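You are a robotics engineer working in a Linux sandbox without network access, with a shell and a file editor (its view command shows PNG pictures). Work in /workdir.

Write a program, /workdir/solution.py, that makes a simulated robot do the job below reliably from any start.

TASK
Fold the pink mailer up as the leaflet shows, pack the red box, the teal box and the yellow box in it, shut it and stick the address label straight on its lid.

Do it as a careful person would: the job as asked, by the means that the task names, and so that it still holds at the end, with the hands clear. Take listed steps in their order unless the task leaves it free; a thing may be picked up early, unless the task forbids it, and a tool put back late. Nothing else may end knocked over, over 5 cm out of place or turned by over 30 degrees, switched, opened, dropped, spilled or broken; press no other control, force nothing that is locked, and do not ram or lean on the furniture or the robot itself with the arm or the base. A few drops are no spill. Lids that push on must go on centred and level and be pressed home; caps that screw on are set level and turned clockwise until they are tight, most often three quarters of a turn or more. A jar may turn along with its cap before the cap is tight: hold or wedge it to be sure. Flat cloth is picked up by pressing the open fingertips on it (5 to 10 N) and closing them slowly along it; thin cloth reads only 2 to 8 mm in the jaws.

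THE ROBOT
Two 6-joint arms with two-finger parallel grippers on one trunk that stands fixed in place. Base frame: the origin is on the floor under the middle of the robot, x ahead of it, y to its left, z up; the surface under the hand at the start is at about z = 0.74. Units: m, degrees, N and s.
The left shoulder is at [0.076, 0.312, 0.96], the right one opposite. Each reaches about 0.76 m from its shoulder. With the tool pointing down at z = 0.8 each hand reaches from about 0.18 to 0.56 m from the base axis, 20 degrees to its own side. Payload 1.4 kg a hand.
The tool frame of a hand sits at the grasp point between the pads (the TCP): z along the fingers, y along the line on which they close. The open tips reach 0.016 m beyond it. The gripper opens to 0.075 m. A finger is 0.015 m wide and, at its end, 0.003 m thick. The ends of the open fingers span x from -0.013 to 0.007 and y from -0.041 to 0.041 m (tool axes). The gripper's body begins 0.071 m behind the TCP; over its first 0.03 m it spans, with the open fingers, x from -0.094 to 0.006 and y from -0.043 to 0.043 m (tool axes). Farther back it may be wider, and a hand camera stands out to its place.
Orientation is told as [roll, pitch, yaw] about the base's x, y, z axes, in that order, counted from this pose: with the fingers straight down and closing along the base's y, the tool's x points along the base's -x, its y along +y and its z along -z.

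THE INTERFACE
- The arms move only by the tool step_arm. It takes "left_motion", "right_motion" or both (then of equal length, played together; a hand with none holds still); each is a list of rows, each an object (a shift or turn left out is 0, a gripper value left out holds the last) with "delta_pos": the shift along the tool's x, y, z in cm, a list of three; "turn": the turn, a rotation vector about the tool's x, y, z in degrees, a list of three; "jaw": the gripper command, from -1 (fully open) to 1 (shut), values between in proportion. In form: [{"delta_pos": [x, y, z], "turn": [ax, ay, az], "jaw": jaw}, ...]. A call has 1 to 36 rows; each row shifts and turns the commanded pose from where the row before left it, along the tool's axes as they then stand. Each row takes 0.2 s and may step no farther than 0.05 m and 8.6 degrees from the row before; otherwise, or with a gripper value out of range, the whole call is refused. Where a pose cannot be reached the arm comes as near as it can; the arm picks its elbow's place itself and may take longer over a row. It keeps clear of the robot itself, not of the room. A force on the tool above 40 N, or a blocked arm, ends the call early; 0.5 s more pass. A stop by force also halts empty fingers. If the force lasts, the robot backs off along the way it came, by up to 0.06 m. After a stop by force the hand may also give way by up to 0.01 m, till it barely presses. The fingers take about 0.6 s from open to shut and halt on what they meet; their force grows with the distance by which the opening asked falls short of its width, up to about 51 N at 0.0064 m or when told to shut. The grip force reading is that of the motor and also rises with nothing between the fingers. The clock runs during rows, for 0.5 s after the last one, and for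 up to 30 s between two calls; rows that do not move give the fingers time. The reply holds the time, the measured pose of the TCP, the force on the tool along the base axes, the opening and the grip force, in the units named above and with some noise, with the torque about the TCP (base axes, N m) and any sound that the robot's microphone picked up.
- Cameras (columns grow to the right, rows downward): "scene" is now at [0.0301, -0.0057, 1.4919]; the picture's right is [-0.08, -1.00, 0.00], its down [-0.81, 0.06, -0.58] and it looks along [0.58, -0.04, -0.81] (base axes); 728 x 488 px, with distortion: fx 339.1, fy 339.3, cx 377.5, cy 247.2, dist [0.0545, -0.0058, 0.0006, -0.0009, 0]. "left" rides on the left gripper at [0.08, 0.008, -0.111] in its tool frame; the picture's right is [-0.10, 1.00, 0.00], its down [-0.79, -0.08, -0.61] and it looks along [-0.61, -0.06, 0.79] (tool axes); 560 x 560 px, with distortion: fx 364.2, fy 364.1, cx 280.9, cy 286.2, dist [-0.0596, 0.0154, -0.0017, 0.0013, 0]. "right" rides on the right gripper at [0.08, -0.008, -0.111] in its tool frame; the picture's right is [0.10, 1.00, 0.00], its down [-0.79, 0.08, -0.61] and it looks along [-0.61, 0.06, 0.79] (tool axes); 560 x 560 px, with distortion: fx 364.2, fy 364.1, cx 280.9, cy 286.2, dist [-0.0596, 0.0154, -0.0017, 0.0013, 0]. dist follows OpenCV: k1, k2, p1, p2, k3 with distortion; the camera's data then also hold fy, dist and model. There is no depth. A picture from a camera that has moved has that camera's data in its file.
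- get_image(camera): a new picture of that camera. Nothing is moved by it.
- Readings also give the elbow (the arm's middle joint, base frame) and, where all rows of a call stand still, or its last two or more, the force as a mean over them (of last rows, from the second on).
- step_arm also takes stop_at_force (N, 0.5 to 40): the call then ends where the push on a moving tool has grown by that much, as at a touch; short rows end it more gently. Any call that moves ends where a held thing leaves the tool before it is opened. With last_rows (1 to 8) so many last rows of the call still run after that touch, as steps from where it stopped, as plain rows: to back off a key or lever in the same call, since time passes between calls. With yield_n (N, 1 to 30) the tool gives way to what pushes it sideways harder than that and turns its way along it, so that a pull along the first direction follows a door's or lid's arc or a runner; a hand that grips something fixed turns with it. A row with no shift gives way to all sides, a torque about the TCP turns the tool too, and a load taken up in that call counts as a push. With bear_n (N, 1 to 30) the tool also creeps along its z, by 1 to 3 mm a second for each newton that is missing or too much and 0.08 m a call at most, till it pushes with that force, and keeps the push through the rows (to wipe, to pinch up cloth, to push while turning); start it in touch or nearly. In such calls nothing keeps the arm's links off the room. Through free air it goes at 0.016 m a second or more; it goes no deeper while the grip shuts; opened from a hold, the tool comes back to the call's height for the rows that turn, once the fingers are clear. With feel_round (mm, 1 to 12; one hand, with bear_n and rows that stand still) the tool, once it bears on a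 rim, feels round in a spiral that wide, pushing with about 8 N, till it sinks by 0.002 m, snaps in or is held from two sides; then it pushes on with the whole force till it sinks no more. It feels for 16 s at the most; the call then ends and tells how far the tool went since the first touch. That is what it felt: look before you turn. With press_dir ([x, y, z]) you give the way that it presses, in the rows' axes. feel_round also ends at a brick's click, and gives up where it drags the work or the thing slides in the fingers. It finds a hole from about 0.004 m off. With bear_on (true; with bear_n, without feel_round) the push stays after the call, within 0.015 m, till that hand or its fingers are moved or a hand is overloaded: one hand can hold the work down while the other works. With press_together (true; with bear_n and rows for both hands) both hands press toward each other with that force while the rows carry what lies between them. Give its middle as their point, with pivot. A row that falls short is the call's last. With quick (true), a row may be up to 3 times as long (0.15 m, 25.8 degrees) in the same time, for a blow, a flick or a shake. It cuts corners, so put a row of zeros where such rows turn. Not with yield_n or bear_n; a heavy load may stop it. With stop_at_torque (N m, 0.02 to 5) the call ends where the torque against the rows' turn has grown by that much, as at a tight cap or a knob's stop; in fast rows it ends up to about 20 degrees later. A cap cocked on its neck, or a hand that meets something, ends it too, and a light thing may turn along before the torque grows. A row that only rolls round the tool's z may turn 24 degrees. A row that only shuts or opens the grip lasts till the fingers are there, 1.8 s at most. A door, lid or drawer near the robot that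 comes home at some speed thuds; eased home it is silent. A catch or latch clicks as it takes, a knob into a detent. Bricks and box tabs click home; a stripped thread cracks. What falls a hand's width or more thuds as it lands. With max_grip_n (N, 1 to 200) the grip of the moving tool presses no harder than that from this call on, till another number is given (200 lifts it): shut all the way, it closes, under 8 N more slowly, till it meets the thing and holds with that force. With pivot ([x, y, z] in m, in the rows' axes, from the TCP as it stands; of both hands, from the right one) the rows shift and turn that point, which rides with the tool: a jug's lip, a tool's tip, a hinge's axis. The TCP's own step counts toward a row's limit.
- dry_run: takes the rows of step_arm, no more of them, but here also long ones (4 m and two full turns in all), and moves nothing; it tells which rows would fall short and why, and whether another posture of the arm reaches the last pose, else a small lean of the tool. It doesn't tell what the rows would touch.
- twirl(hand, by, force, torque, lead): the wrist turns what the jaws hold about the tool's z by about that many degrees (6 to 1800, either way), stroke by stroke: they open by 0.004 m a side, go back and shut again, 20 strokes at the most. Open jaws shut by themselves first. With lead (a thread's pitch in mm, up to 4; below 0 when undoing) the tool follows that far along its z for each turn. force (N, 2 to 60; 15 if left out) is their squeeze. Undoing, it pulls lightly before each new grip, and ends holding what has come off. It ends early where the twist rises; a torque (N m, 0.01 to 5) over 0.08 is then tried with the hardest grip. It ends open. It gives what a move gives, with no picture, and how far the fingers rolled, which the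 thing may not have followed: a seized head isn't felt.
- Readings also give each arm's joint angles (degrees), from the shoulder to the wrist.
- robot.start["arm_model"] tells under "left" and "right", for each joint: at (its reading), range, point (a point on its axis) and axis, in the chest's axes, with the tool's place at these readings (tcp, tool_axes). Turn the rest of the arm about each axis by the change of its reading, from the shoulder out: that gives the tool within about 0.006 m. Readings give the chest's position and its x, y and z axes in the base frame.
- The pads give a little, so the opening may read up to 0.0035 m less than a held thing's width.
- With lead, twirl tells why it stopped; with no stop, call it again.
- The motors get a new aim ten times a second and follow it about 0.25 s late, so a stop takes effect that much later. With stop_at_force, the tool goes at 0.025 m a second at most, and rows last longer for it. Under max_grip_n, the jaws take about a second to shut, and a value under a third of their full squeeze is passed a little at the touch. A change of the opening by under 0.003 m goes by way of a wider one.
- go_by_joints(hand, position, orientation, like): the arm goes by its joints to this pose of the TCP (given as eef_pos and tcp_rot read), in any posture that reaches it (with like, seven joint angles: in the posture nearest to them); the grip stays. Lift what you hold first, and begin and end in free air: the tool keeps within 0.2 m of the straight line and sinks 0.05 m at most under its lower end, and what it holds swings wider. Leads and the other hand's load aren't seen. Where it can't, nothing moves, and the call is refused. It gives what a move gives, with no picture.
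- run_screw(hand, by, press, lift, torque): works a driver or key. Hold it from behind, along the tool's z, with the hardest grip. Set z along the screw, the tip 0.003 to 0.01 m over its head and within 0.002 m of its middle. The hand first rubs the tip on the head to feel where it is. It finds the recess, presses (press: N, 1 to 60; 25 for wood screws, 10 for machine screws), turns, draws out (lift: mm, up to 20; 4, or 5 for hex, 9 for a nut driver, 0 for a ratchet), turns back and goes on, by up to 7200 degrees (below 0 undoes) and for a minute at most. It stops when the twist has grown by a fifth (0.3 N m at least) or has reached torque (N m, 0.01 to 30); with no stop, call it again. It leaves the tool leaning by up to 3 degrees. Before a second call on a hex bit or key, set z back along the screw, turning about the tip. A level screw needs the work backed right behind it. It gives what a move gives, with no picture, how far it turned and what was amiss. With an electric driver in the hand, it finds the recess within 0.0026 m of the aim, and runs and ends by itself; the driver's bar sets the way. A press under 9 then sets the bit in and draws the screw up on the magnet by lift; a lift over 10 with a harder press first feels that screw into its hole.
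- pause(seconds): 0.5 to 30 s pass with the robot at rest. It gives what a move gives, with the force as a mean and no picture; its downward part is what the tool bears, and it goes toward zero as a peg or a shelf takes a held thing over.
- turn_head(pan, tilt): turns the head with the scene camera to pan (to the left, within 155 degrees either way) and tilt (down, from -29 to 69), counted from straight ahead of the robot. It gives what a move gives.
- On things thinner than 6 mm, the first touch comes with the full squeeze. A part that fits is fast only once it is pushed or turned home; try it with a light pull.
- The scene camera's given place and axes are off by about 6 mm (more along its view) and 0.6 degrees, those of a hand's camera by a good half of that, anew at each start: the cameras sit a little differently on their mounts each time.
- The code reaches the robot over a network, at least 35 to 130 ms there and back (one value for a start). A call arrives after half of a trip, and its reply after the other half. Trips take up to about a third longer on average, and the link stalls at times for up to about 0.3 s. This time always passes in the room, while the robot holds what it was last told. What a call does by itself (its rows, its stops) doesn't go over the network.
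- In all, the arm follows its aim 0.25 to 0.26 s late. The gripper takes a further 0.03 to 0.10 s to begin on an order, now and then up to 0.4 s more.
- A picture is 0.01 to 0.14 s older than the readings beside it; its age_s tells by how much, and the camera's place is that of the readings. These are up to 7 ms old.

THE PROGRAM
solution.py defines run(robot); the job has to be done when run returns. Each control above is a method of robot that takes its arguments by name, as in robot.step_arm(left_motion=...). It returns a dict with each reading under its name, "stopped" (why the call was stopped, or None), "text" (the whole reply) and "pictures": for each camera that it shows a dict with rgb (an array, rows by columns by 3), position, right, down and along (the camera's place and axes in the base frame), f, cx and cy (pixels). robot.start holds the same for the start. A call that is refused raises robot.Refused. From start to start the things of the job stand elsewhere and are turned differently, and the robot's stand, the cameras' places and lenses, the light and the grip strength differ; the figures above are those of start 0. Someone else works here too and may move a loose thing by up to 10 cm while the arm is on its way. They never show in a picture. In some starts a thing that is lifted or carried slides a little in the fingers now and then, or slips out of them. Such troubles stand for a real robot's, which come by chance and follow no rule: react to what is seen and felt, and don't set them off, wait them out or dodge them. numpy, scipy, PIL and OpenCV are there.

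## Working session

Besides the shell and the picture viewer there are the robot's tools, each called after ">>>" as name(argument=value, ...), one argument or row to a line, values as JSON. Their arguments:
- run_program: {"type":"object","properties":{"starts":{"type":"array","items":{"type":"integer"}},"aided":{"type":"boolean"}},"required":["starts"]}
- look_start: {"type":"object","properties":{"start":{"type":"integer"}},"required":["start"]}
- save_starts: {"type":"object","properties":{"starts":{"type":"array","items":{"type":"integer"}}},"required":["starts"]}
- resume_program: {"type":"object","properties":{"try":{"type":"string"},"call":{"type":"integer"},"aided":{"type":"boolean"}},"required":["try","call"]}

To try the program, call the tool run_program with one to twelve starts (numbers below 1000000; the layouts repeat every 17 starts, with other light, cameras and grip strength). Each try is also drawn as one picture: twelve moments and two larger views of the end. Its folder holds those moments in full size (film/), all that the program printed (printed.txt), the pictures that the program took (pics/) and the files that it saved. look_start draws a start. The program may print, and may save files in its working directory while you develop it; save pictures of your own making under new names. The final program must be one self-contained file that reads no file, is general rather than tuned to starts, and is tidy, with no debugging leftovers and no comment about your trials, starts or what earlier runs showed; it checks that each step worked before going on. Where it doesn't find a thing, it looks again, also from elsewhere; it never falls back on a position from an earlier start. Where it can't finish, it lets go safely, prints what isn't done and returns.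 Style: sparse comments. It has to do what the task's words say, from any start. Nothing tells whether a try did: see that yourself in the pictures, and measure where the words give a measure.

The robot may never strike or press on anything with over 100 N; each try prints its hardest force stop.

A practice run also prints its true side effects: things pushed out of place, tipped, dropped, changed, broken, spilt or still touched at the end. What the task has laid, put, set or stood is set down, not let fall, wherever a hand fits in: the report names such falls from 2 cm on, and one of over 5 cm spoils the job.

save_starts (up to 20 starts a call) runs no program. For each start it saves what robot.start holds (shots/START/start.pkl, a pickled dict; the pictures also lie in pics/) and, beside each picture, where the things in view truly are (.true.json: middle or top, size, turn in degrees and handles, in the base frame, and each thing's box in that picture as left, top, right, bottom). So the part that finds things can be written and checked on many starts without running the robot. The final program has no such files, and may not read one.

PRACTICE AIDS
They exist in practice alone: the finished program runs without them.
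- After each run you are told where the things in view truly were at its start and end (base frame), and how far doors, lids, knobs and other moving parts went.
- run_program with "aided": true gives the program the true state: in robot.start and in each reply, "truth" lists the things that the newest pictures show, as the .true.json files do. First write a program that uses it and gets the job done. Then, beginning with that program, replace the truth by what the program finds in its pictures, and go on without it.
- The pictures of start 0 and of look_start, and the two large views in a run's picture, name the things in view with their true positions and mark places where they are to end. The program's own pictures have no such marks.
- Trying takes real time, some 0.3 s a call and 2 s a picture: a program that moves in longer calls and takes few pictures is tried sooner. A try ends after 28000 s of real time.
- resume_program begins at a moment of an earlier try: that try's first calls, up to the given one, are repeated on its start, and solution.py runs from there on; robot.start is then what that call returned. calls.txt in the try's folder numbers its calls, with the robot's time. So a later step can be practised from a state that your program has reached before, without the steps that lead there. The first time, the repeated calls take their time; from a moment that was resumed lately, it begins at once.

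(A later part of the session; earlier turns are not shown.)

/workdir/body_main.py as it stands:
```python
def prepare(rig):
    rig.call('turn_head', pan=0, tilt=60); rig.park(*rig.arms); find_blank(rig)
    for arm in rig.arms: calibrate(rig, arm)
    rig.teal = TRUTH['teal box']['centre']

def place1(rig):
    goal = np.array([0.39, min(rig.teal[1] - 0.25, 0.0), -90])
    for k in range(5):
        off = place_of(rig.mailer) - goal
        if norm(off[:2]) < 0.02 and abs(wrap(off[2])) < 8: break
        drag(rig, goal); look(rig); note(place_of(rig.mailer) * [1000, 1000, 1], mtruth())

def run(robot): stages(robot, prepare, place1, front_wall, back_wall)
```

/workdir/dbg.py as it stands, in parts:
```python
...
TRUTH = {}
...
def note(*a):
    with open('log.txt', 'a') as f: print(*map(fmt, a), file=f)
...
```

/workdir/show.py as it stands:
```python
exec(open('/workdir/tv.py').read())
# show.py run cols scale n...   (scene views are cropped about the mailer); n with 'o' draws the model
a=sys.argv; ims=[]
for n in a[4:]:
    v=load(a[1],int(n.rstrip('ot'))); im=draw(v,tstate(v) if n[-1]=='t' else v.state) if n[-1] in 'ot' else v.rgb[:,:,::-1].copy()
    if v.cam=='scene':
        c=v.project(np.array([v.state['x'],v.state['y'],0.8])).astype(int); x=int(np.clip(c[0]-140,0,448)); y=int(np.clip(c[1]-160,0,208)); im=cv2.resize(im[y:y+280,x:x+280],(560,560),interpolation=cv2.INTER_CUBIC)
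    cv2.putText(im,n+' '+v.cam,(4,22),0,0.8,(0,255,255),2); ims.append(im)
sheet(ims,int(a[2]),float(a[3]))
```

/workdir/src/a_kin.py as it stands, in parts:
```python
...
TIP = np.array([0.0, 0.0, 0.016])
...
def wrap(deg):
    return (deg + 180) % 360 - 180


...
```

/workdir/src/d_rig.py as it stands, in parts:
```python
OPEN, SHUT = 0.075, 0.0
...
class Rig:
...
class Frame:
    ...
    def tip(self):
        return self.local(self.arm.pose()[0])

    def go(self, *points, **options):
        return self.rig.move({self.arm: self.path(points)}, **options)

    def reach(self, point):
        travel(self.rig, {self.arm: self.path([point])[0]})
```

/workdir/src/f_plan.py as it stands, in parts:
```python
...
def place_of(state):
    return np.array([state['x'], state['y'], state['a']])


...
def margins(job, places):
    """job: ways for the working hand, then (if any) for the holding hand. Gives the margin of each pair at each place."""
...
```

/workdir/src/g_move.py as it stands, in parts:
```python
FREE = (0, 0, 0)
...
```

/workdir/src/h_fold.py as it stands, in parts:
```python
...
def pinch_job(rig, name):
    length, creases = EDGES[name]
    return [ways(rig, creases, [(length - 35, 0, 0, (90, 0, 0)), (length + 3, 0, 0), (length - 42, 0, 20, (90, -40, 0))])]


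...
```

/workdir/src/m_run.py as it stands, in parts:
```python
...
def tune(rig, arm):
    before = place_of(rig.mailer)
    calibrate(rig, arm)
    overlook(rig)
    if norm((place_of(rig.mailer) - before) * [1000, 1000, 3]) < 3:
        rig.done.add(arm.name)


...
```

```bash
cd /workdir && cut -c1-175 runs/087*/log.txt | sed -n '151,225p'
```

```text
   look 58 r [14.1 5.6 -5.1] LBE83 LFE78 RBE-14 RFE-4 B80 F1 F80 LID-4 27 0.25 | M461,-44,-11/3 
   look 59 s [13 -6 0.7] LBE83 LFE78 RBE-14 RFE-4 B76 F1 F80 LID-7 199 0.8 | M461,-44,-11/3 
ear      r c [38 -54 7] d [5 1 4] w 0 F [-1 -1 2] | M462,-43,-11/2 BW72 FW86 LBE83 LFE8 LOW2 RBE168 RFE-4
back     r c [15 -150 85] d [0 -1 -2] w 0 F [1 0 -1] | M462,-43,-11/2 FW86 LBE83 LFE7 LOW2 RBE86 RFE-4 ROW-2
ear      r c [-35 -57 34] d [-1 -2 0] w 0 F [-2 -2 1] | M462,-42,-11/2 BW71 FW86 LBE83 LFE7 LOW2 RBE86 RFE146 ROW-2
back     r c [-28 -125 100] d [1 -2 -3] w 0 F [-1 0 -1] | M462,-42,-11/2 FW86 LBE83 LFE7 LOW2 RBE86 RFE74 ROW-2
   look 60 s [-0.3 3.2 -0.9] LBE83 LFE78 RBE89 RFE78 B74 F1 F80 LID-7 346 0.98 | M462,-42,-11 FW79 LFE30
== fold the right ears in: call 245 t 428.8 view 60 M462,-42,-11 FW79 LFE30 
-- roll the right wall 
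   ways 1 2 14.58
   look 61 l [-1.5 -1.8 -0.3] LBE82 LFE78 RBE89 RFE78 B74 F1 F80 LID-7 68 0.86 | M462,-42,-11 
clamp    l c [-58 55 32] d [1 1 0] w 1.1 F [-1 0 0] | M460,-44,-11 BW72 LBE83 LFE3 RFE73
clamp    r c [36 -89 40] d [1 -4 1] w 2.5 F [1 1 2] | M461,-45,-13 BW72 LBE83 LFE3 RBE84 RFE73
upright  r c [27 -89 32] d [1 -5 4] w 2 F [0 2 5] | M461,-45,-13 BW86 LBE83 LFE3 RBE83 RFE73
off      r c [-18 -100 85] d [4 1 3] w 40 F [2 0 1] | M462,-45,-12 LBE83 LFE3 RBE83 RFE73
   look 62 r [-0.8 0.9 -1.2] LBE82 LFE78 RBE89 RFE78 B88 F1 F80 LID-3 139 0.93 | M462,-44,-12 
rolled   l c [-58 68 42] d [3 -1 18] w 1.1 F [-1 2 9] | M465,-37,-11/19 BW86 LBE83 LFE3 LIW3 LOW2 LWT15
side     r c [-15 -83 40] d [0 -4 -1] w 55.3 F [0 0 0] | M463,-42,-12/1 LBE83 LFE3 RBE83 RFE74 RWT40
side     r c [-16 -81 28] d [1 -3 1] w 36.2 F [0 -1 1] | M463,-42,-12/1 LBE83 LFE3 RBE83 RFE74 RWT40
side     r c [-16 -84 8] d [3 -5 1] w 25.6 F [-1 -1 0] | M463,-42,-12/1 LBE83 LFE3 RBE83 RFE75 RWT40
sq       r c [-16 -88 9] d [4 -2 0] w 12.6 F [1 1 0] | M463,-42,-12/1 LBE83 LFE3 RBE83 RFE82 RWT40
sq       r c [-16 -88 9] d [4 -3 1] w 7.4 F [1 2 -1] | M463,-42,-12/1 LBE83 LFE3 RBE83 RFE84 RWT40
sq       r c [-16 -88 9] d [4 0 2] w 1.1 F [1 1 0] | M463,-43,-12/1 BW86 LBE83 LFE4 RBE83 RWT40
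sq       r c [-16 -88 9] d [4 -1 2] w 8.3 F [-1 1 0] | M463,-43,-12/1 LBE83 LFE4 RBE83 RFE86 RWT40
off      r c [-16 -88 85] d [1 -1 1] w 25.2 F [1 1 -1] | M463,-43,-12/1 LBE83 LFE3 RBE83 RFE74
   look 63 s [3.4 1 -0.1] LBE83 LFE78 RBE89 RFE78 RI13 RO4 RT23 B86 F2 F80 LID-3 343 0.99 | M463,-43,-12 LFE26 RWT40
== roll the right wall: call 276 t 474.6 view 63 M463,-43,-12 LFE26 RWT40 
-- roll the right wall 1
   ways 1 2 14.08
   look 64 l [-1.7 -3.3 0.2] LBE83 LFE78 RBE89 RFE78 RI13 RO4 RT23 B88 F2 F80 LID-4 70 0.88 | M463,-43,-12 
clamp    l c [-58 55 32] d [1 0 1] w 1.1 F [-1 0 0] | M462,-44,-12 BW83 LBE83 LFE4 RFE74
   look 65 r [-0.1 4.9 -0.5] LBE83 LFE78 RBE89 RFE78 RI14 RO3 RT25 B84 F1 F80 LID-3 128 0.94 | M463,-44,-12 
rolled   l c [-58 68 42] d [5 -3 21] w 1.1 F [-2 0 9] | M468,-37,-12/21 BW83 LBE83 LFE4 LIW3 LOW2 LWT16 RWT39
side     r c [-15 -83 40] d [-2 -4 -1] w 54.7 F [0 0 0] | M465,-38,-12 LBE83 LFE4 RBE83 RFE74 RWT43
side     r c [-16 -81 28] d [1 -4 1] w 36.2 F [1 0 1] | M465,-38,-12 LBE83 LFE4 LWT5 RBE83 RFE74 RWT43
side     r c [-16 -84 8] d [0 -5 1] w 26.3 F [-2 -1 0] | M465,-38,-12 LBE83 LFE4 LWT5 RBE83 RFE74 RWT43
sq       r c [-16 -88 9] d [2 -2 0] w 13.3 F [1 1 0] | M465,-38,-12 LBE83 LFE4 LWT5 RBE83 RFE79 RWT43
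sq       r c [-16 -88 9] d [2 -3 0] w 8.6 F [1 1 -1] | M465,-38,-12 LBE83 LFE4 LWT5 RBE83 RFE82 RWT43
sq       r c [-16 -88 9] d [2 0 1] w 1.1 F [0 2 0] | M465,-39,-12/1 LBE83 LFE4 LWT5 RBE83 RWT43
sq       r c [-16 -88 9] d [2 0 1] w 8.3 F [0 0 -1] | M465,-39,-12/1 LBE83 LFE4 LWT5 RBE83 RFE86 RWT43
off      r c [-16 -88 85] d [1 -4 0] w 25.2 F [0 0 0] | M465,-39,-12/1 LBE83 LFE4 RBE83 RFE74 RWT43
   look 66 s [4 2.7 0.1] LBE84 LFE78 RBE88 RFE78 RI16 RO5 RT23 B83 F2 F80 LID-3 342 0.97 | M465,-39,-12 LFE26 LWT5 RWT43
== roll the right wall: call 302 t 512.1 view 66 M465,-39,-12 LFE26 LWT5 RWT43 
-- roll the right wall 2
   ways 1 2 13.75
   look 67 l [-2.6 -4.3 0.2] LBE84 LFE78 RBE88 RFE78 RI16 RO5 RT23 B85 F2 F81 LID-4 68 0.85 | M465,-39,-12 
clamp    l c [-58 55 32] d [-2 1 -2] w 1.1 F [0 0 0] | M461,-39,-12 BW81 LBE83 LFE4 LWT5 RFE74
   look 68 r [-2.8 6.6 -0.6] LBE83 LFE78 RBE88 RFE78 RI17 RO3 RT24 B82 F2 F81 LID-3 127 0.95 | M461,-39,-12 
rolled   l c [-58 68 42] d [0 -1 4] w 1.1 F [-2 0 1] | M461,-26,-13/8 BW80 LBE83 LFE4 LOW2 LWT5 RFE73
side     r c [-15 -83 40] d [0 -3 -1] w 55.3 F [0 -1 1] | M462,-40,-13/7 BW80 LBE83 LFE3 RBE83 RFE73 ROW7 RWT42
side     r c [-16 -81 28] d [2 -2 -1] w 35.6 F [-2 -1 0] | M462,-40,-13/7 BW80 LBE83 LFE3 RBE83 RFE84 ROW7 RWT42
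side     r c [-16 -84 8] d [3 -3 -1] w 25.7 F [-2 -2 1] | M462,-40,-13/7 BW80 LBE83 LFE3 RBE83 RFE86 ROW7 RWT42
sq       r c [-16 -88 9] d [4 -1 -2] w 12.8 F [0 0 0] | M463,-40,-13/7 BW80 LBE83 LFE3 RBE83 RFE98 ROW7 RWT42
sq       r c [-16 -88 9] d [4 -4 -2] w 7.7 F [1 0 -1] | M462,-40,-13/7 LBE83 LFE3 LWT5 RBE83 RFE95 ROW7 RWT42
sq       r c [-16 -88 9] d [5 0 0] w 2 F [0 -2 -1] | M464,-36,-12/5 LBE83 LFE3 LWT5 RBE83 ROW5 RWT42
sq       r c [-16 -88 9] d [6 -1 1] w 8.1 F [1 0 0] | M465,-35,-12/5 LBE83 LFE3 LWT5 RBE83 RFE86 ROW5 RWT42
off      r c [-16 -88 85] d [4 -2 -1] w 25 F [0 1 -1] | M465,-35,-12/5 LBE83 LFE3 RBE83 RFE74 ROW5 RWT42
   look 69 s [5.5 0.3 -0.5] LBE84 LFE78 RBE87 RFE78 RI11 RO5 RT25 B80 F2 F81 LID-3 341 0.97 | M466,-36,-13 FW79 LFE26 LWT4 RWT42
== roll the right wall: call 328 t 548.8 view 69 M466,-36,-13 FW79 LFE26 LWT4 RWT42 
-- roll the right wall 3
   ways 1 2 13.03
   look 70 l [-3 -3.2 0.3] LBE83 LFE78 RBE87 RFE78 RI11 RO5 RT25 B82 F2 F81 LID-5 63 0.81 | M466,-36,-13 
clamp    l c [-58 55 32] d [-1 0 -1] w 1.1 F [0 0 0] | M461,-36,-13 BW78 LBE83 LFE4 LWT4 RFE73
clamp    r c [32 -90 37] d [-1 -2 -1] w 2.5 F [-1 1 3] | M462,-38,-14/1 LBE83 LFE3 RBE84 RFE73 RWT42
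upright  r c [27 -89 32] d [0 -5 1] w 2 F [-2 2 7] | M462,-39,-14/1 LBE83 LFE3 RBE83 RFE73 RWT42
off      r c [-18 -100 85] d [3 3 2] w 40 F [1 0 0] | M463,-38,-14/1 LBE83 LFE4 RBE84 RFE73 RWT42
   look 71 r [-1 0 -1.2] LBE82 LFE78 RBE87 RFE78 RI13 RO4 RT27 B86 F2 F81 LID-3 139 0.92 | M463,-38,-13/1 
rolled   l c [-58 68 42] d [2 1 19] w 1.1 F [-2 1 8] | M467,-29,-13/20 BW85 LBE83 LFE4 LIW2 LOW2 LWT16 RWT42
side     r c [-15 -83 40] d [1 -3 0] w 55.3 F [-2 -3 0] | M462,-36,-14 LBE83 LFE4 RBE84 RFE74 RWT43
side     r c [-16 -81 28] d [2 -3 1] w 36.4 F [-1 -1 1] | M462,-36,-14 LBE83 LFE4 RBE84 RFE74 RWT43
side     r c [-16 -84 8] d [2 -4 1] w 25.7 F [-1 -2 1] | M462,-36,-14 LBE83 LFE4 LWT6 RBE84 RFE74 RWT43
sq       r c [-16 -88 9] d [2 -3 0] w 12.8 F [2 1 1] | M462,-36,-14 LBE83 LFE4 LWT6 RBE84 RFE80 RWT43
sq       r c [-16 -88 9] d [2 -3 0] w 7.4 F [1 1 -1] | M462,-36,-14 LBE83 LFE4 LWT6 RBE84 RFE82 RWT43
sq       r c [-16 -88 9] d [3 0 1] w 1.1 F [0 2 1] | M462,-37,-14/1 BW84 LBE83 LFE4 RBE84 RWT43
sq       r c [-16 -88 9] d [3 -1 1] w 8.3 F [1 1 0] | M462,-37,-14/1 BW84 LBE83 LFE4 RBE84 RFE86 RWT43
```

```bash
cd /workdir && ls runs/087*/pics | wc -l; sed -n '50,56p' runs/087*/calls.txt | cut -c1-150; ls -l --time-style=full-iso runs/087*/v0{01,13,25,37,44,60,70}.pkl | awk '{print $7,$9}'; nproc; uptime; ls -l --time-style=full-iso runs/084_start*/film.png runs/083*/film.png | awk '{print $7,$9}'; for d in runs/084_start*; do tail -1 $d/calls.txt | cut -c1-20; done
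```

```text
162
50 66.7 s step_arm
51 68.7 s step_arm
52 70.3 s step_arm
53 72.7 s step_arm
54 72.8 s get_image
55 76.2 s step_arm
56 76.3 s get_image
06:57:19.748784316 runs/087_start11/v001.pkl
06:58:02.597965274 runs/087_start11/v013.pkl
06:58:38.578254151 runs/087_start11/v025.pkl
07:03:54.703287339 runs/087_start11/v037.pkl
07:07:25.147842901 runs/087_start11/v044.pkl
07:13:06.010329745 runs/087_start11/v060.pkl
07:18:09.573896090 runs/087_start11/v070.pkl
2
 07:25:22 up 11:29,  0 users,  load average: 0.00, 0.01, 0.04
00:00:00.000000000 runs/083_start11/film.png
00:00:00.000000000 runs/084_start0/film.png
00:00:00.000000000 runs/084_start1/film.png
00:00:00.000000000 runs/084_start2/film.png
00:00:00.000000000 runs/084_start3/film.png
00:00:00.000000000 runs/084_start4/film.png
00:00:00.000000000 runs/084_start5/film.png
00:00:00.000000000 runs/084_start6/film.png
00:00:00.000000000 runs/084_start7/film.png
81 121.2 s get_image
55 76.6 s get_image
152 239.4 s get_imag
70 105.4 s get_image
97 144.6 s get_image
87 124.1 s get_image
192 326.5 s get_imag
122 188.3 s get_imag
```

```bash
cd /workdir && python3 show.py 087 3 0.75 56 57 59 60 62 63
```

```text
(no output)
```

View /workdir/tmp/a.png

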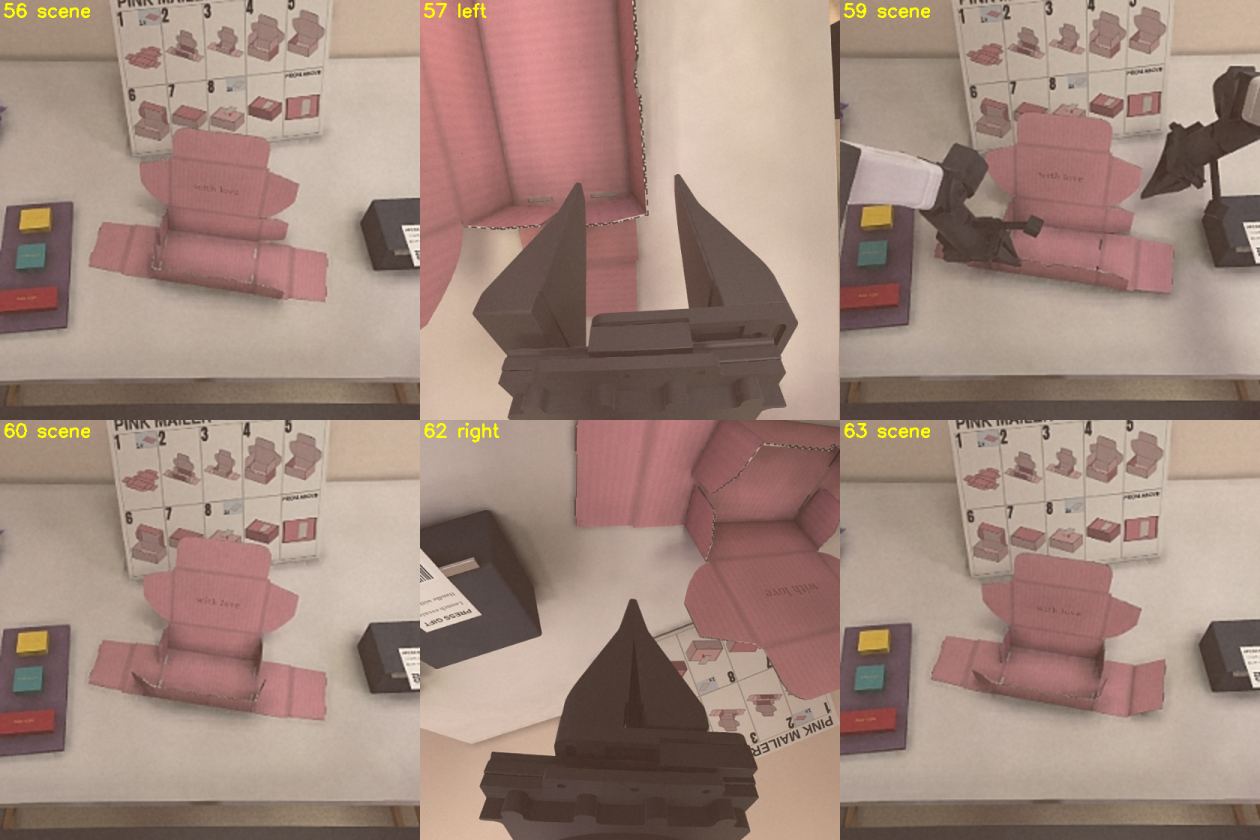

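```bash
cd /workdir && cp body.py body_main.py && cat > body.py <<'E'
GIVE_UP = 7
def setm(rig):
    m = TRUTH['pink mailer']; rig.mailer.update(x=m['centre'][0], y=m['centre'][1], a=wrap(m['yaw'] + 90))
def trial(rig, m, P, T, sq, G, P2, spin, slide=0, shut=10, length=61.5):
    arm = m.arm; setm(rig); x = length - 34.5
    m.go((x, 0, 12, (90, 5 if slide else T, 0), OPEN, FREE), speed=0.05, free=True, max_grip_n=200)
    if slide:
        m.go((x, 0, 2, None, None, (0, 0, -2)), (x - slide, 0, 2, None, None, (-1, 0, -2)), speed=0.03); x -= slide
    m.go((x, 0, -1, (90, T, 0)), (x, 0, -1, None, None, (0, 0, -P)), speed=0.04)
    for f in sq: m.go((x, 0, -1, None, (length - shut) / 1000), wait=3, max_grip_n=f)
    w0, x0 = arm.width, m.tip()[0]
    inner = TIP + Y * m.flip * arm.width / 2
    m.go((x0 - w0 * 500, 0, 0, (90, -12, 0), (length - shut) / 1000, (0, 0, -P2)), spin=spin, max_grip_n=G, point=inner)
    fw, w1 = TRUTH['front wall']['now'], arm.width
    m.go((x0 - w0 * 500, 0, 0, (90, 0, 0), None, (0, 0, -P2)), spin=40, point=inner)
    arm.point = TIP
    m.go((m.tip()[0], 0, 2, None, arm.width, FREE), (m.tip()[0], 0, 12), (x, 0, 14, None, OPEN))
    return f'{w0 * 1000:.0f}>{w1 * 1000:.0f}:{fw:.0f}({TRUTH["front wall"]["now"]:.0f})'
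def run(robot):
    rig = Rig(robot); prepare(rig)
    job = pinch_job(rig, 'front'); job = [[w for w in job[0] if w.arm is rig.right]]
    tune(rig, rig.right)
    sc = margins(job, place_of(rig.mailer)[None])[0][:, 0]; m = job[0][sc.argmax()].frame
    m.reach((27, 0, 40, (90, 1.5, 0), OPEN)); out = []
    for v in [(21, 1.5, [20], 12, 17, 40), (21, 1.5, [20], 12, 17, 10), (21, 1.5, [20], 20, 21, 40), (21, 1.5, [20], 6, 17, 40), (21, 1.5, [30], 12, 17, 40), (12, 1.5, [12], 8, 12, 40),
              (21, 1.5, [10], 10, 17, 40, 6), (21, 1.5, [10], 10, 17, 10, 6), (12, 1.5, [6], 6, 12, 20, 6), (8, 1.5, [4], 4, 8, 20, 6), (21, 1.5, [14], 14, 21, 20, 6), (21, 1.5, [10], 10, 17, 20), (21, 1.5, [20], 12, 17, 40)]:
        try: out.append(trial(rig, m, *v))
        except Trouble as t: out.append('T'); note(t)
    print(round(sc.max()), ' '.join(out))
E
./mk
```

```text
undefined STATE in restore
unused ['LABEL', 'inner_finger', 'on_lid', 'restore', 'sys', 'work']
twice {'Rig'}
07:38:35
```

>>> run_program(
  starts=[11,0,1],
  aided=true,
)

```text
start 11: the program ran to its end; ended at 194 s after 105 calls; force stops 1, the hardest at 40 N; side effects: none; picture: runs/088_start11/film.png
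truly, at the start (base frame, m): pink mailer middle [0.423, 0.003, 0.741], turned -123.0 degrees; red box middle [0.363, 0.278, 0.759], turned 95.0 degrees; pink mailer inside top [0.426, 0.001, 0.742], turned -123.0 degrees; teal box middle [0.447, 0.285, 0.76], turned 95.0 degrees; yellow box middle [0.532, 0.292, 0.759], turned 95.0 degrees; address label middle [0.436, -0.399, 0.815], turned -88.0 degrees; pink mailer right front ear middle [0.289, -0.045, 0.741], turned to -0.0 degrees (shut 90.0, open 0.0); pink mailer right wall top middle [0.337, -0.127, 0.741], turned to 0.0 degrees (shut 90.0, open 0.0); pink mailer right outer wall middle [0.356, -0.099, 0.741], turned to -0.0 degrees (shut 90.0, open 0.0); pink mailer right inner wall middle [0.319, -0.154, 0.741], turned to 0.0 degrees (shut 90.0, open 0.0); pink mailer front wall middle [0.351, 0.051, 0.741], turned to 0.0 degrees (shut 90.0, open 0.0); pink mailer right back ear middle [0.432, -0.139, 0.741], turned to 0.0 degrees (shut 90.0, open 0.0); pink mailer back wall middle [0.496, -0.045, 0.741], turned to -0.0 degrees (shut 90.0, open 0.0); pink mailer left front ear middle [0.414, 0.144, 0.741], turned to -0.0 degrees (shut 90.0, open 0.0); pink mailer right lid wing middle [0.51, -0.181, 0.741], turned to 0.0 degrees (shut 90.0, open 0.0); pink mailer left outer wall middle [0.49, 0.105, 0.741], turned to -0.0 degrees (shut 90.0, open 0.0)
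truly, at the end (base frame, m): pink mailer middle [0.443, -0.007, 0.741], turned -123.0 degrees; red box middle [0.363, 0.278, 0.759], turned 95.0 degrees; pink mailer inside top [0.447, -0.009, 0.742], turned -123.0 degrees; teal box middle [0.447, 0.285, 0.76], turned 95.0 degrees; yellow box middle [0.532, 0.292, 0.759], turned 95.0 degrees; address label middle [0.436, -0.399, 0.815], turned -88.0 degrees; pink mailer front wall middle [0.371, 0.041, 0.745], turned to 8.2 degrees (shut 90.0, open 0.0); pink mailer right front ear middle [0.31, -0.054, 0.745], turned to 0.0 degrees (shut 90.0, open 0.0); pink mailer right outer wall middle [0.376, -0.109, 0.741], turned to 0.2 degrees (shut 90.0, open 0.0); pink mailer right wall top middle [0.358, -0.136, 0.741], turned to 0.0 degrees (shut 90.0, open 0.0); pink mailer left front ear middle [0.434, 0.135, 0.745], turned to -0.0 degrees (shut 90.0, open 0.0); pink mailer right inner wall middle [0.34, -0.164, 0.741], turned to -0.0 degrees (shut 90.0, open 0.0); pink mailer back wall middle [0.516, -0.055, 0.741], turned to -0.1 degrees (shut 90.0, open 0.0); pink mailer left outer wall middle [0.51, 0.095, 0.741], turned to 0.2 degrees (shut 90.0, open 0.0); pink mailer left wall top middle [0.529, 0.123, 0.741], turned to -0.2 degrees (shut 90.0, open 0.0); pink mailer left back ear middle [0.577, 0.041, 0.741], turned to 0.0 degrees (shut 90.0, open 0.0)
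truly, parts that move: pink mailer right front ear turns from 90 (shut) to 0 (open) degrees: -0 at the start, -0 to 0.1 on the way, 0 at the end; pink mailer right wall top turns from 90 (shut) to 0 (open) degrees: 0 at the start, 0 to 0 on the way, 0 at the end; pink mailer right outer wall turns from 90 (shut) to 0 (open) degrees: -0 at the start, -0 to 0.3 on the way, 0.2 at the end; pink mailer right inner wall turns from 90 (shut) to 0 (open) degrees: 0 at the start, -0.1 to 0 on the way, -0 at the end; pink mailer front wall turns from 90 (shut) to 0 (open) degrees: 0 at the start, 0 to 21.9 on the way, 8.2 at the end; pink mailer right back ear turns from 90 (shut) to 0 (open) degrees: 0 at the start, 0 to 0.1 on the way, 0.1 at the end; pink mailer back wall turns from 90 (shut) to 0 (open) degrees: -0 at the start, -0.2 to -0 on the way, -0.1 at the end; pink mailer left front ear turns from 90 (shut) to 0 (open) degrees: -0 at the start, -0 to -0 on the way, -0 at the end
7 T 58>58:13(1) 68>62:15(1) 57>57:14(2) 55>55:15(3) 61>60:16(3) 74>73:18(5) 72>71:20(6) 67>66:20(6) 70>66:20(7) 72>71:22(8) 70>69:22(8) 60>60:21(8)

start 0: the program ran to its end; ended at 185 s after 105 calls; force stops 1, the hardest at 40 N; side effects: none; picture: runs/088_start0/film.png
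truly, at the start (base frame, m): pink mailer middle [0.481, -0.059, 0.741], turned -115.0 degrees; red box middle [0.594, 0.277, 0.759], turned -89.0 degrees; pink mailer inside top [0.485, -0.061, 0.742], turned -115.0 degrees; teal box middle [0.509, 0.276, 0.76], turned -89.0 degrees; yellow box middle [0.424, 0.275, 0.759], turned -89.0 degrees; address label middle [0.445, -0.393, 0.815], turned -78.0 degrees; pink mailer right front ear middle [0.356, -0.125, 0.741], turned to -0.0 degrees (shut 90.0, open 0.0); pink mailer front wall middle [0.403, -0.022, 0.741], turned to 0.0 degrees (shut 90.0, open 0.0); pink mailer right outer wall middle [0.429, -0.169, 0.741], turned to -0.0 degrees (shut 90.0, open 0.0); pink mailer right wall top middle [0.415, -0.2, 0.741], turned to 0.0 degrees (shut 90.0, open 0.0); pink mailer right inner wall middle [0.401, -0.229, 0.741], turned to 0.0 degrees (shut 90.0, open 0.0); pink mailer right back ear middle [0.51, -0.198, 0.741], turned to 0.0 degrees (shut 90.0, open 0.0); pink mailer left front ear middle [0.452, 0.08, 0.741], turned to -0.0 degrees (shut 90.0, open 0.0); pink mailer back wall middle [0.56, -0.096, 0.741], turned to -0.0 degrees (shut 90.0, open 0.0); pink mailer left outer wall middle [0.533, 0.051, 0.741], turned to -0.0 degrees (shut 90.0, open 0.0); pink mailer left wall top middle [0.548, 0.081, 0.741], turned to 0.0 degrees (shut 90.0, open 0.0)
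truly, at the end (base frame, m): pink mailer middle [0.472, -0.054, 0.741], turned -117.0 degrees; red box middle [0.594, 0.277, 0.759], turned -89.0 degrees; pink mailer inside top [0.476, -0.056, 0.742], turned -117.0 degrees; teal box middle [0.509, 0.276, 0.76], turned -89.0 degrees; yellow box middle [0.424, 0.275, 0.759], turned -89.0 degrees; address label middle [0.445, -0.393, 0.815], turned -78.0 degrees; pink mailer front wall middle [0.395, -0.015, 0.741], turned to 0.5 degrees (shut 90.0, open 0.0); pink mailer right front ear middle [0.345, -0.117, 0.741], turned to 0.0 degrees (shut 90.0, open 0.0); pink mailer right outer wall middle [0.417, -0.163, 0.741], turned to 0.1 degrees (shut 90.0, open 0.0); pink mailer right wall top middle [0.403, -0.193, 0.741], turned to 0.1 degrees (shut 90.0, open 0.0); pink mailer left front ear middle [0.446, 0.085, 0.741], turned to 0.3 degrees (shut 90.0, open 0.0); pink mailer right inner wall middle [0.388, -0.222, 0.741], turned to 0.0 degrees (shut 90.0, open 0.0); pink mailer back wall middle [0.55, -0.093, 0.741], turned to -0.1 degrees (shut 90.0, open 0.0); pink mailer right back ear middle [0.498, -0.193, 0.741], turned to 0.0 degrees (shut 90.0, open 0.0); pink mailer left outer wall middle [0.527, 0.055, 0.741], turned to 0.2 degrees (shut 90.0, open 0.0); pink mailer left wall top middle [0.542, 0.085, 0.741], turned to -0.2 degrees (shut 90.0, open 0.0)
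truly, parts that move: pink mailer right front ear turns from 90 (shut) to 0 (open) degrees: -0 at the start, -0 to -0 on the way, 0 at the end; pink mailer front wall turns from 90 (shut) to 0 (open) degrees: 0 at the start, 0 to 14.8 on the way, 0.5 at the end; pink mailer right outer wall turns from 90 (shut) to 0 (open) degrees: -0 at the start, -0 to 0.3 on the way, 0.1 at the end; pink mailer right wall top turns from 90 (shut) to 0 (open) degrees: 0 at the start, 0 to 0.1 on the way, 0.1 at the end; pink mailer right inner wall turns from 90 (shut) to 0 (open) degrees: 0 at the start, 0 to 0 on the way, 0 at the end; pink mailer right back ear turns from 90 (shut) to 0 (open) degrees: 0 at the start, 0 to 0 on the way, 0 at the end; pink mailer left front ear turns from 90 (shut) to 0 (open) degrees: -0 at the start, -0 to 0.3 on the way, 0.3 at the end; pink mailer back wall turns from 90 (shut) to 0 (open) degrees: -0 at the start, -0.2 to -0 on the way, -0.1 at the end
-16 61>60:13(1) 57>57:13(1) 59>58:14(1) 55>55:13(1) 54>54:14(0) T 73>73:14(1) 73>58:0(0) 73>56:0(0) 59>52:0(0) 69>69:15(1) 65>65:14(1) 59>59:14(0)

start 1: the program ran to its end; ended at 187 s after 101 calls; force stops 2, the hardest at 40 N; side effects: none; picture: runs/088_start1/film.png
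truly, at the start (base frame, m): pink mailer middle [0.379, -0.101, 0.741], turned -126.0 degrees; red box middle [0.489, 0.211, 0.759], turned -87.0 degrees; pink mailer inside top [0.382, -0.103, 0.742], turned -126.0 degrees; teal box middle [0.404, 0.207, 0.76], turned -87.0 degrees; yellow box middle [0.319, 0.203, 0.759], turned -87.0 degrees; address label middle [0.387, -0.503, 0.815], turned -103.0 degrees; pink mailer right outer wall middle [0.306, -0.199, 0.741], turned to -0.0 degrees (shut 90.0, open 0.0); pink mailer right back ear middle [0.38, -0.242, 0.741], turned to 0.0 degrees (shut 90.0, open 0.0); pink mailer right wall top middle [0.286, -0.225, 0.741], turned to 0.0 degrees (shut 90.0, open 0.0); pink mailer back wall middle [0.449, -0.152, 0.741], turned to -0.0 degrees (shut 90.0, open 0.0); pink mailer right inner wall middle [0.267, -0.252, 0.741], turned to 0.0 degrees (shut 90.0, open 0.0); pink mailer right front ear middle [0.243, -0.141, 0.741], turned to -0.0 degrees (shut 90.0, open 0.0); pink mailer front wall middle [0.309, -0.049, 0.741], turned to 0.0 degrees (shut 90.0, open 0.0); purple gift board middle [0.404, 0.207, 0.745], turned -87.0 degrees; pink mailer right lid wing middle [0.456, -0.289, 0.741], turned to 0.0 degrees (shut 90.0, open 0.0); pink mailer left front ear middle [0.377, 0.041, 0.741], turned to -0.0 degrees (shut 90.0, open 0.0)
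truly, at the end (base frame, m): pink mailer middle [0.384, -0.11, 0.741], turned -127.0 degrees; red box middle [0.489, 0.211, 0.759], turned -87.0 degrees; pink mailer inside top [0.387, -0.112, 0.742], turned -127.0 degrees; teal box middle [0.404, 0.207, 0.76], turned -87.0 degrees; yellow box middle [0.319, 0.203, 0.759], turned -87.0 degrees; address label middle [0.387, -0.503, 0.815], turned -103.0 degrees; pink mailer front wall middle [0.314, -0.058, 0.744], turned to 4.7 degrees (shut 90.0, open 0.0); pink mailer left front ear middle [0.383, 0.032, 0.743], turned to 0.0 degrees (shut 90.0, open 0.0); pink mailer left outer wall middle [0.457, -0.012, 0.741], turned to 0.0 degrees (shut 90.0, open 0.0); pink mailer left wall top middle [0.476, 0.015, 0.741], turned to -0.0 degrees (shut 90.0, open 0.0); pink mailer right front ear middle [0.248, -0.149, 0.743], turned to -0.0 degrees (shut 90.0, open 0.0); pink mailer left inner wall middle [0.496, 0.041, 0.741], turned to -0.0 degrees (shut 90.0, open 0.0); pink mailer back wall middle [0.454, -0.162, 0.741], turned to -0.0 degrees (shut 90.0, open 0.0); pink mailer left back ear middle [0.52, -0.07, 0.741], turned to 0.0 degrees (shut 90.0, open 0.0); pink mailer right outer wall middle [0.311, -0.208, 0.741], turned to 0.1 degrees (shut 90.0, open 0.0); pink mailer right wall top middle [0.291, -0.234, 0.741], turned to -0.0 degrees (shut 90.0, open 0.0)
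truly, parts that move: pink mailer right outer wall turns from 90 (shut) to 0 (open) degrees: -0 at the start, -0 to 0.2 on the way, 0.1 at the end; pink mailer right back ear turns from 90 (shut) to 0 (open) degrees: 0 at the start, 0 to 0 on the way, 0 at the end; pink mailer right wall top turns from 90 (shut) to 0 (open) degrees: 0 at the start, -0.1 to 0 on the way, -0 at the end; pink mailer back wall turns from 90 (shut) to 0 (open) degrees: -0 at the start, -0.1 to -0 on the way, -0 at the end; pink mailer right inner wall turns from 90 (shut) to 0 (open) degrees: 0 at the start, 0 to 0 on the way, 0 at the end; pink mailer right front ear turns from 90 (shut) to 0 (open) degrees: -0 at the start, -0 to -0 on the way, -0 at the end; pink mailer front wall turns from 90 (shut) to 0 (open) degrees: 0 at the start, 0 to 17.9 on the way, 4.7 at the end; pink mailer right lid wing turns from 90 (shut) to 0 (open) degrees: 0 at the start, 0 to 0 on the way, 0 at the end
15 67>66:14(1) 64>63:14(1) 61>60:14(1) 69>69:16(2) T 62>62:15(3) 74>73:16(3) 74>73:18(4) 72>53:3(2) 73>59:2(2) 74>72:17(3) T 64>63:16(5)
```

```bash
cd /workdir; for s in 11 0 1; do grep -v "look\|cal" runs/088_start$s/log.txt | cut -c1-260; done; grep -n -i "stop\|force" runs/088_start11/calls.txt | head; sed -n '24,36p' runs/088_start11/calls.txt
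```

```text
   >> ['stopped in row 4 (right hand): the force on the tool passed its limit at 40 N (the readings are from after the stop); the commanded pose is now the measured one']
stopped in row 4 (right hand): the force on the tool passed its limit at 40 N (the readings are from after the stop); the commanded pose is now the measured one
   >> ['stopped in row 4 (right hand): the force on the tool passed its limit at 40 N (the readings are from after the stop); the commanded pose is now the measured one']
stopped in row 4 (right hand): the force on the tool passed its limit at 40 N (the readings are from after the stop); the commanded pose is now the measured one
   >> ['stopped in row 4 (right hand): the force on the tool passed its limit at 40 N (the readings are from after the stop); the commanded pose is now the measured one']
stopped in row 4 (right hand): the force on the tool passed its limit at 40 N (the readings are from after the stop); the commanded pose is now the measured one
   >> ['stopped in row 4 (right hand): the force on the tool passed its limit at 40 N (the readings are from after the stop); the commanded pose is now the measured one']
stopped in row 4 (right hand): the force on the tool passed its limit at 40 N (the readings are from after the stop); the commanded pose is now the measured one
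24 31.9 s step_arm
25 32.0 s get_image
26 35.6 s step_arm
27 36.9 s step_arm
28 38.3 s step_arm
29 39.3 s step_arm
30 41.0 s step_arm
31 47.2 s step_arm
32 49.2 s step_arm
33 50.3 s step_arm
34 51.9 s step_arm
35 52.7 s step_arm
36 54.3 s step_arm
```

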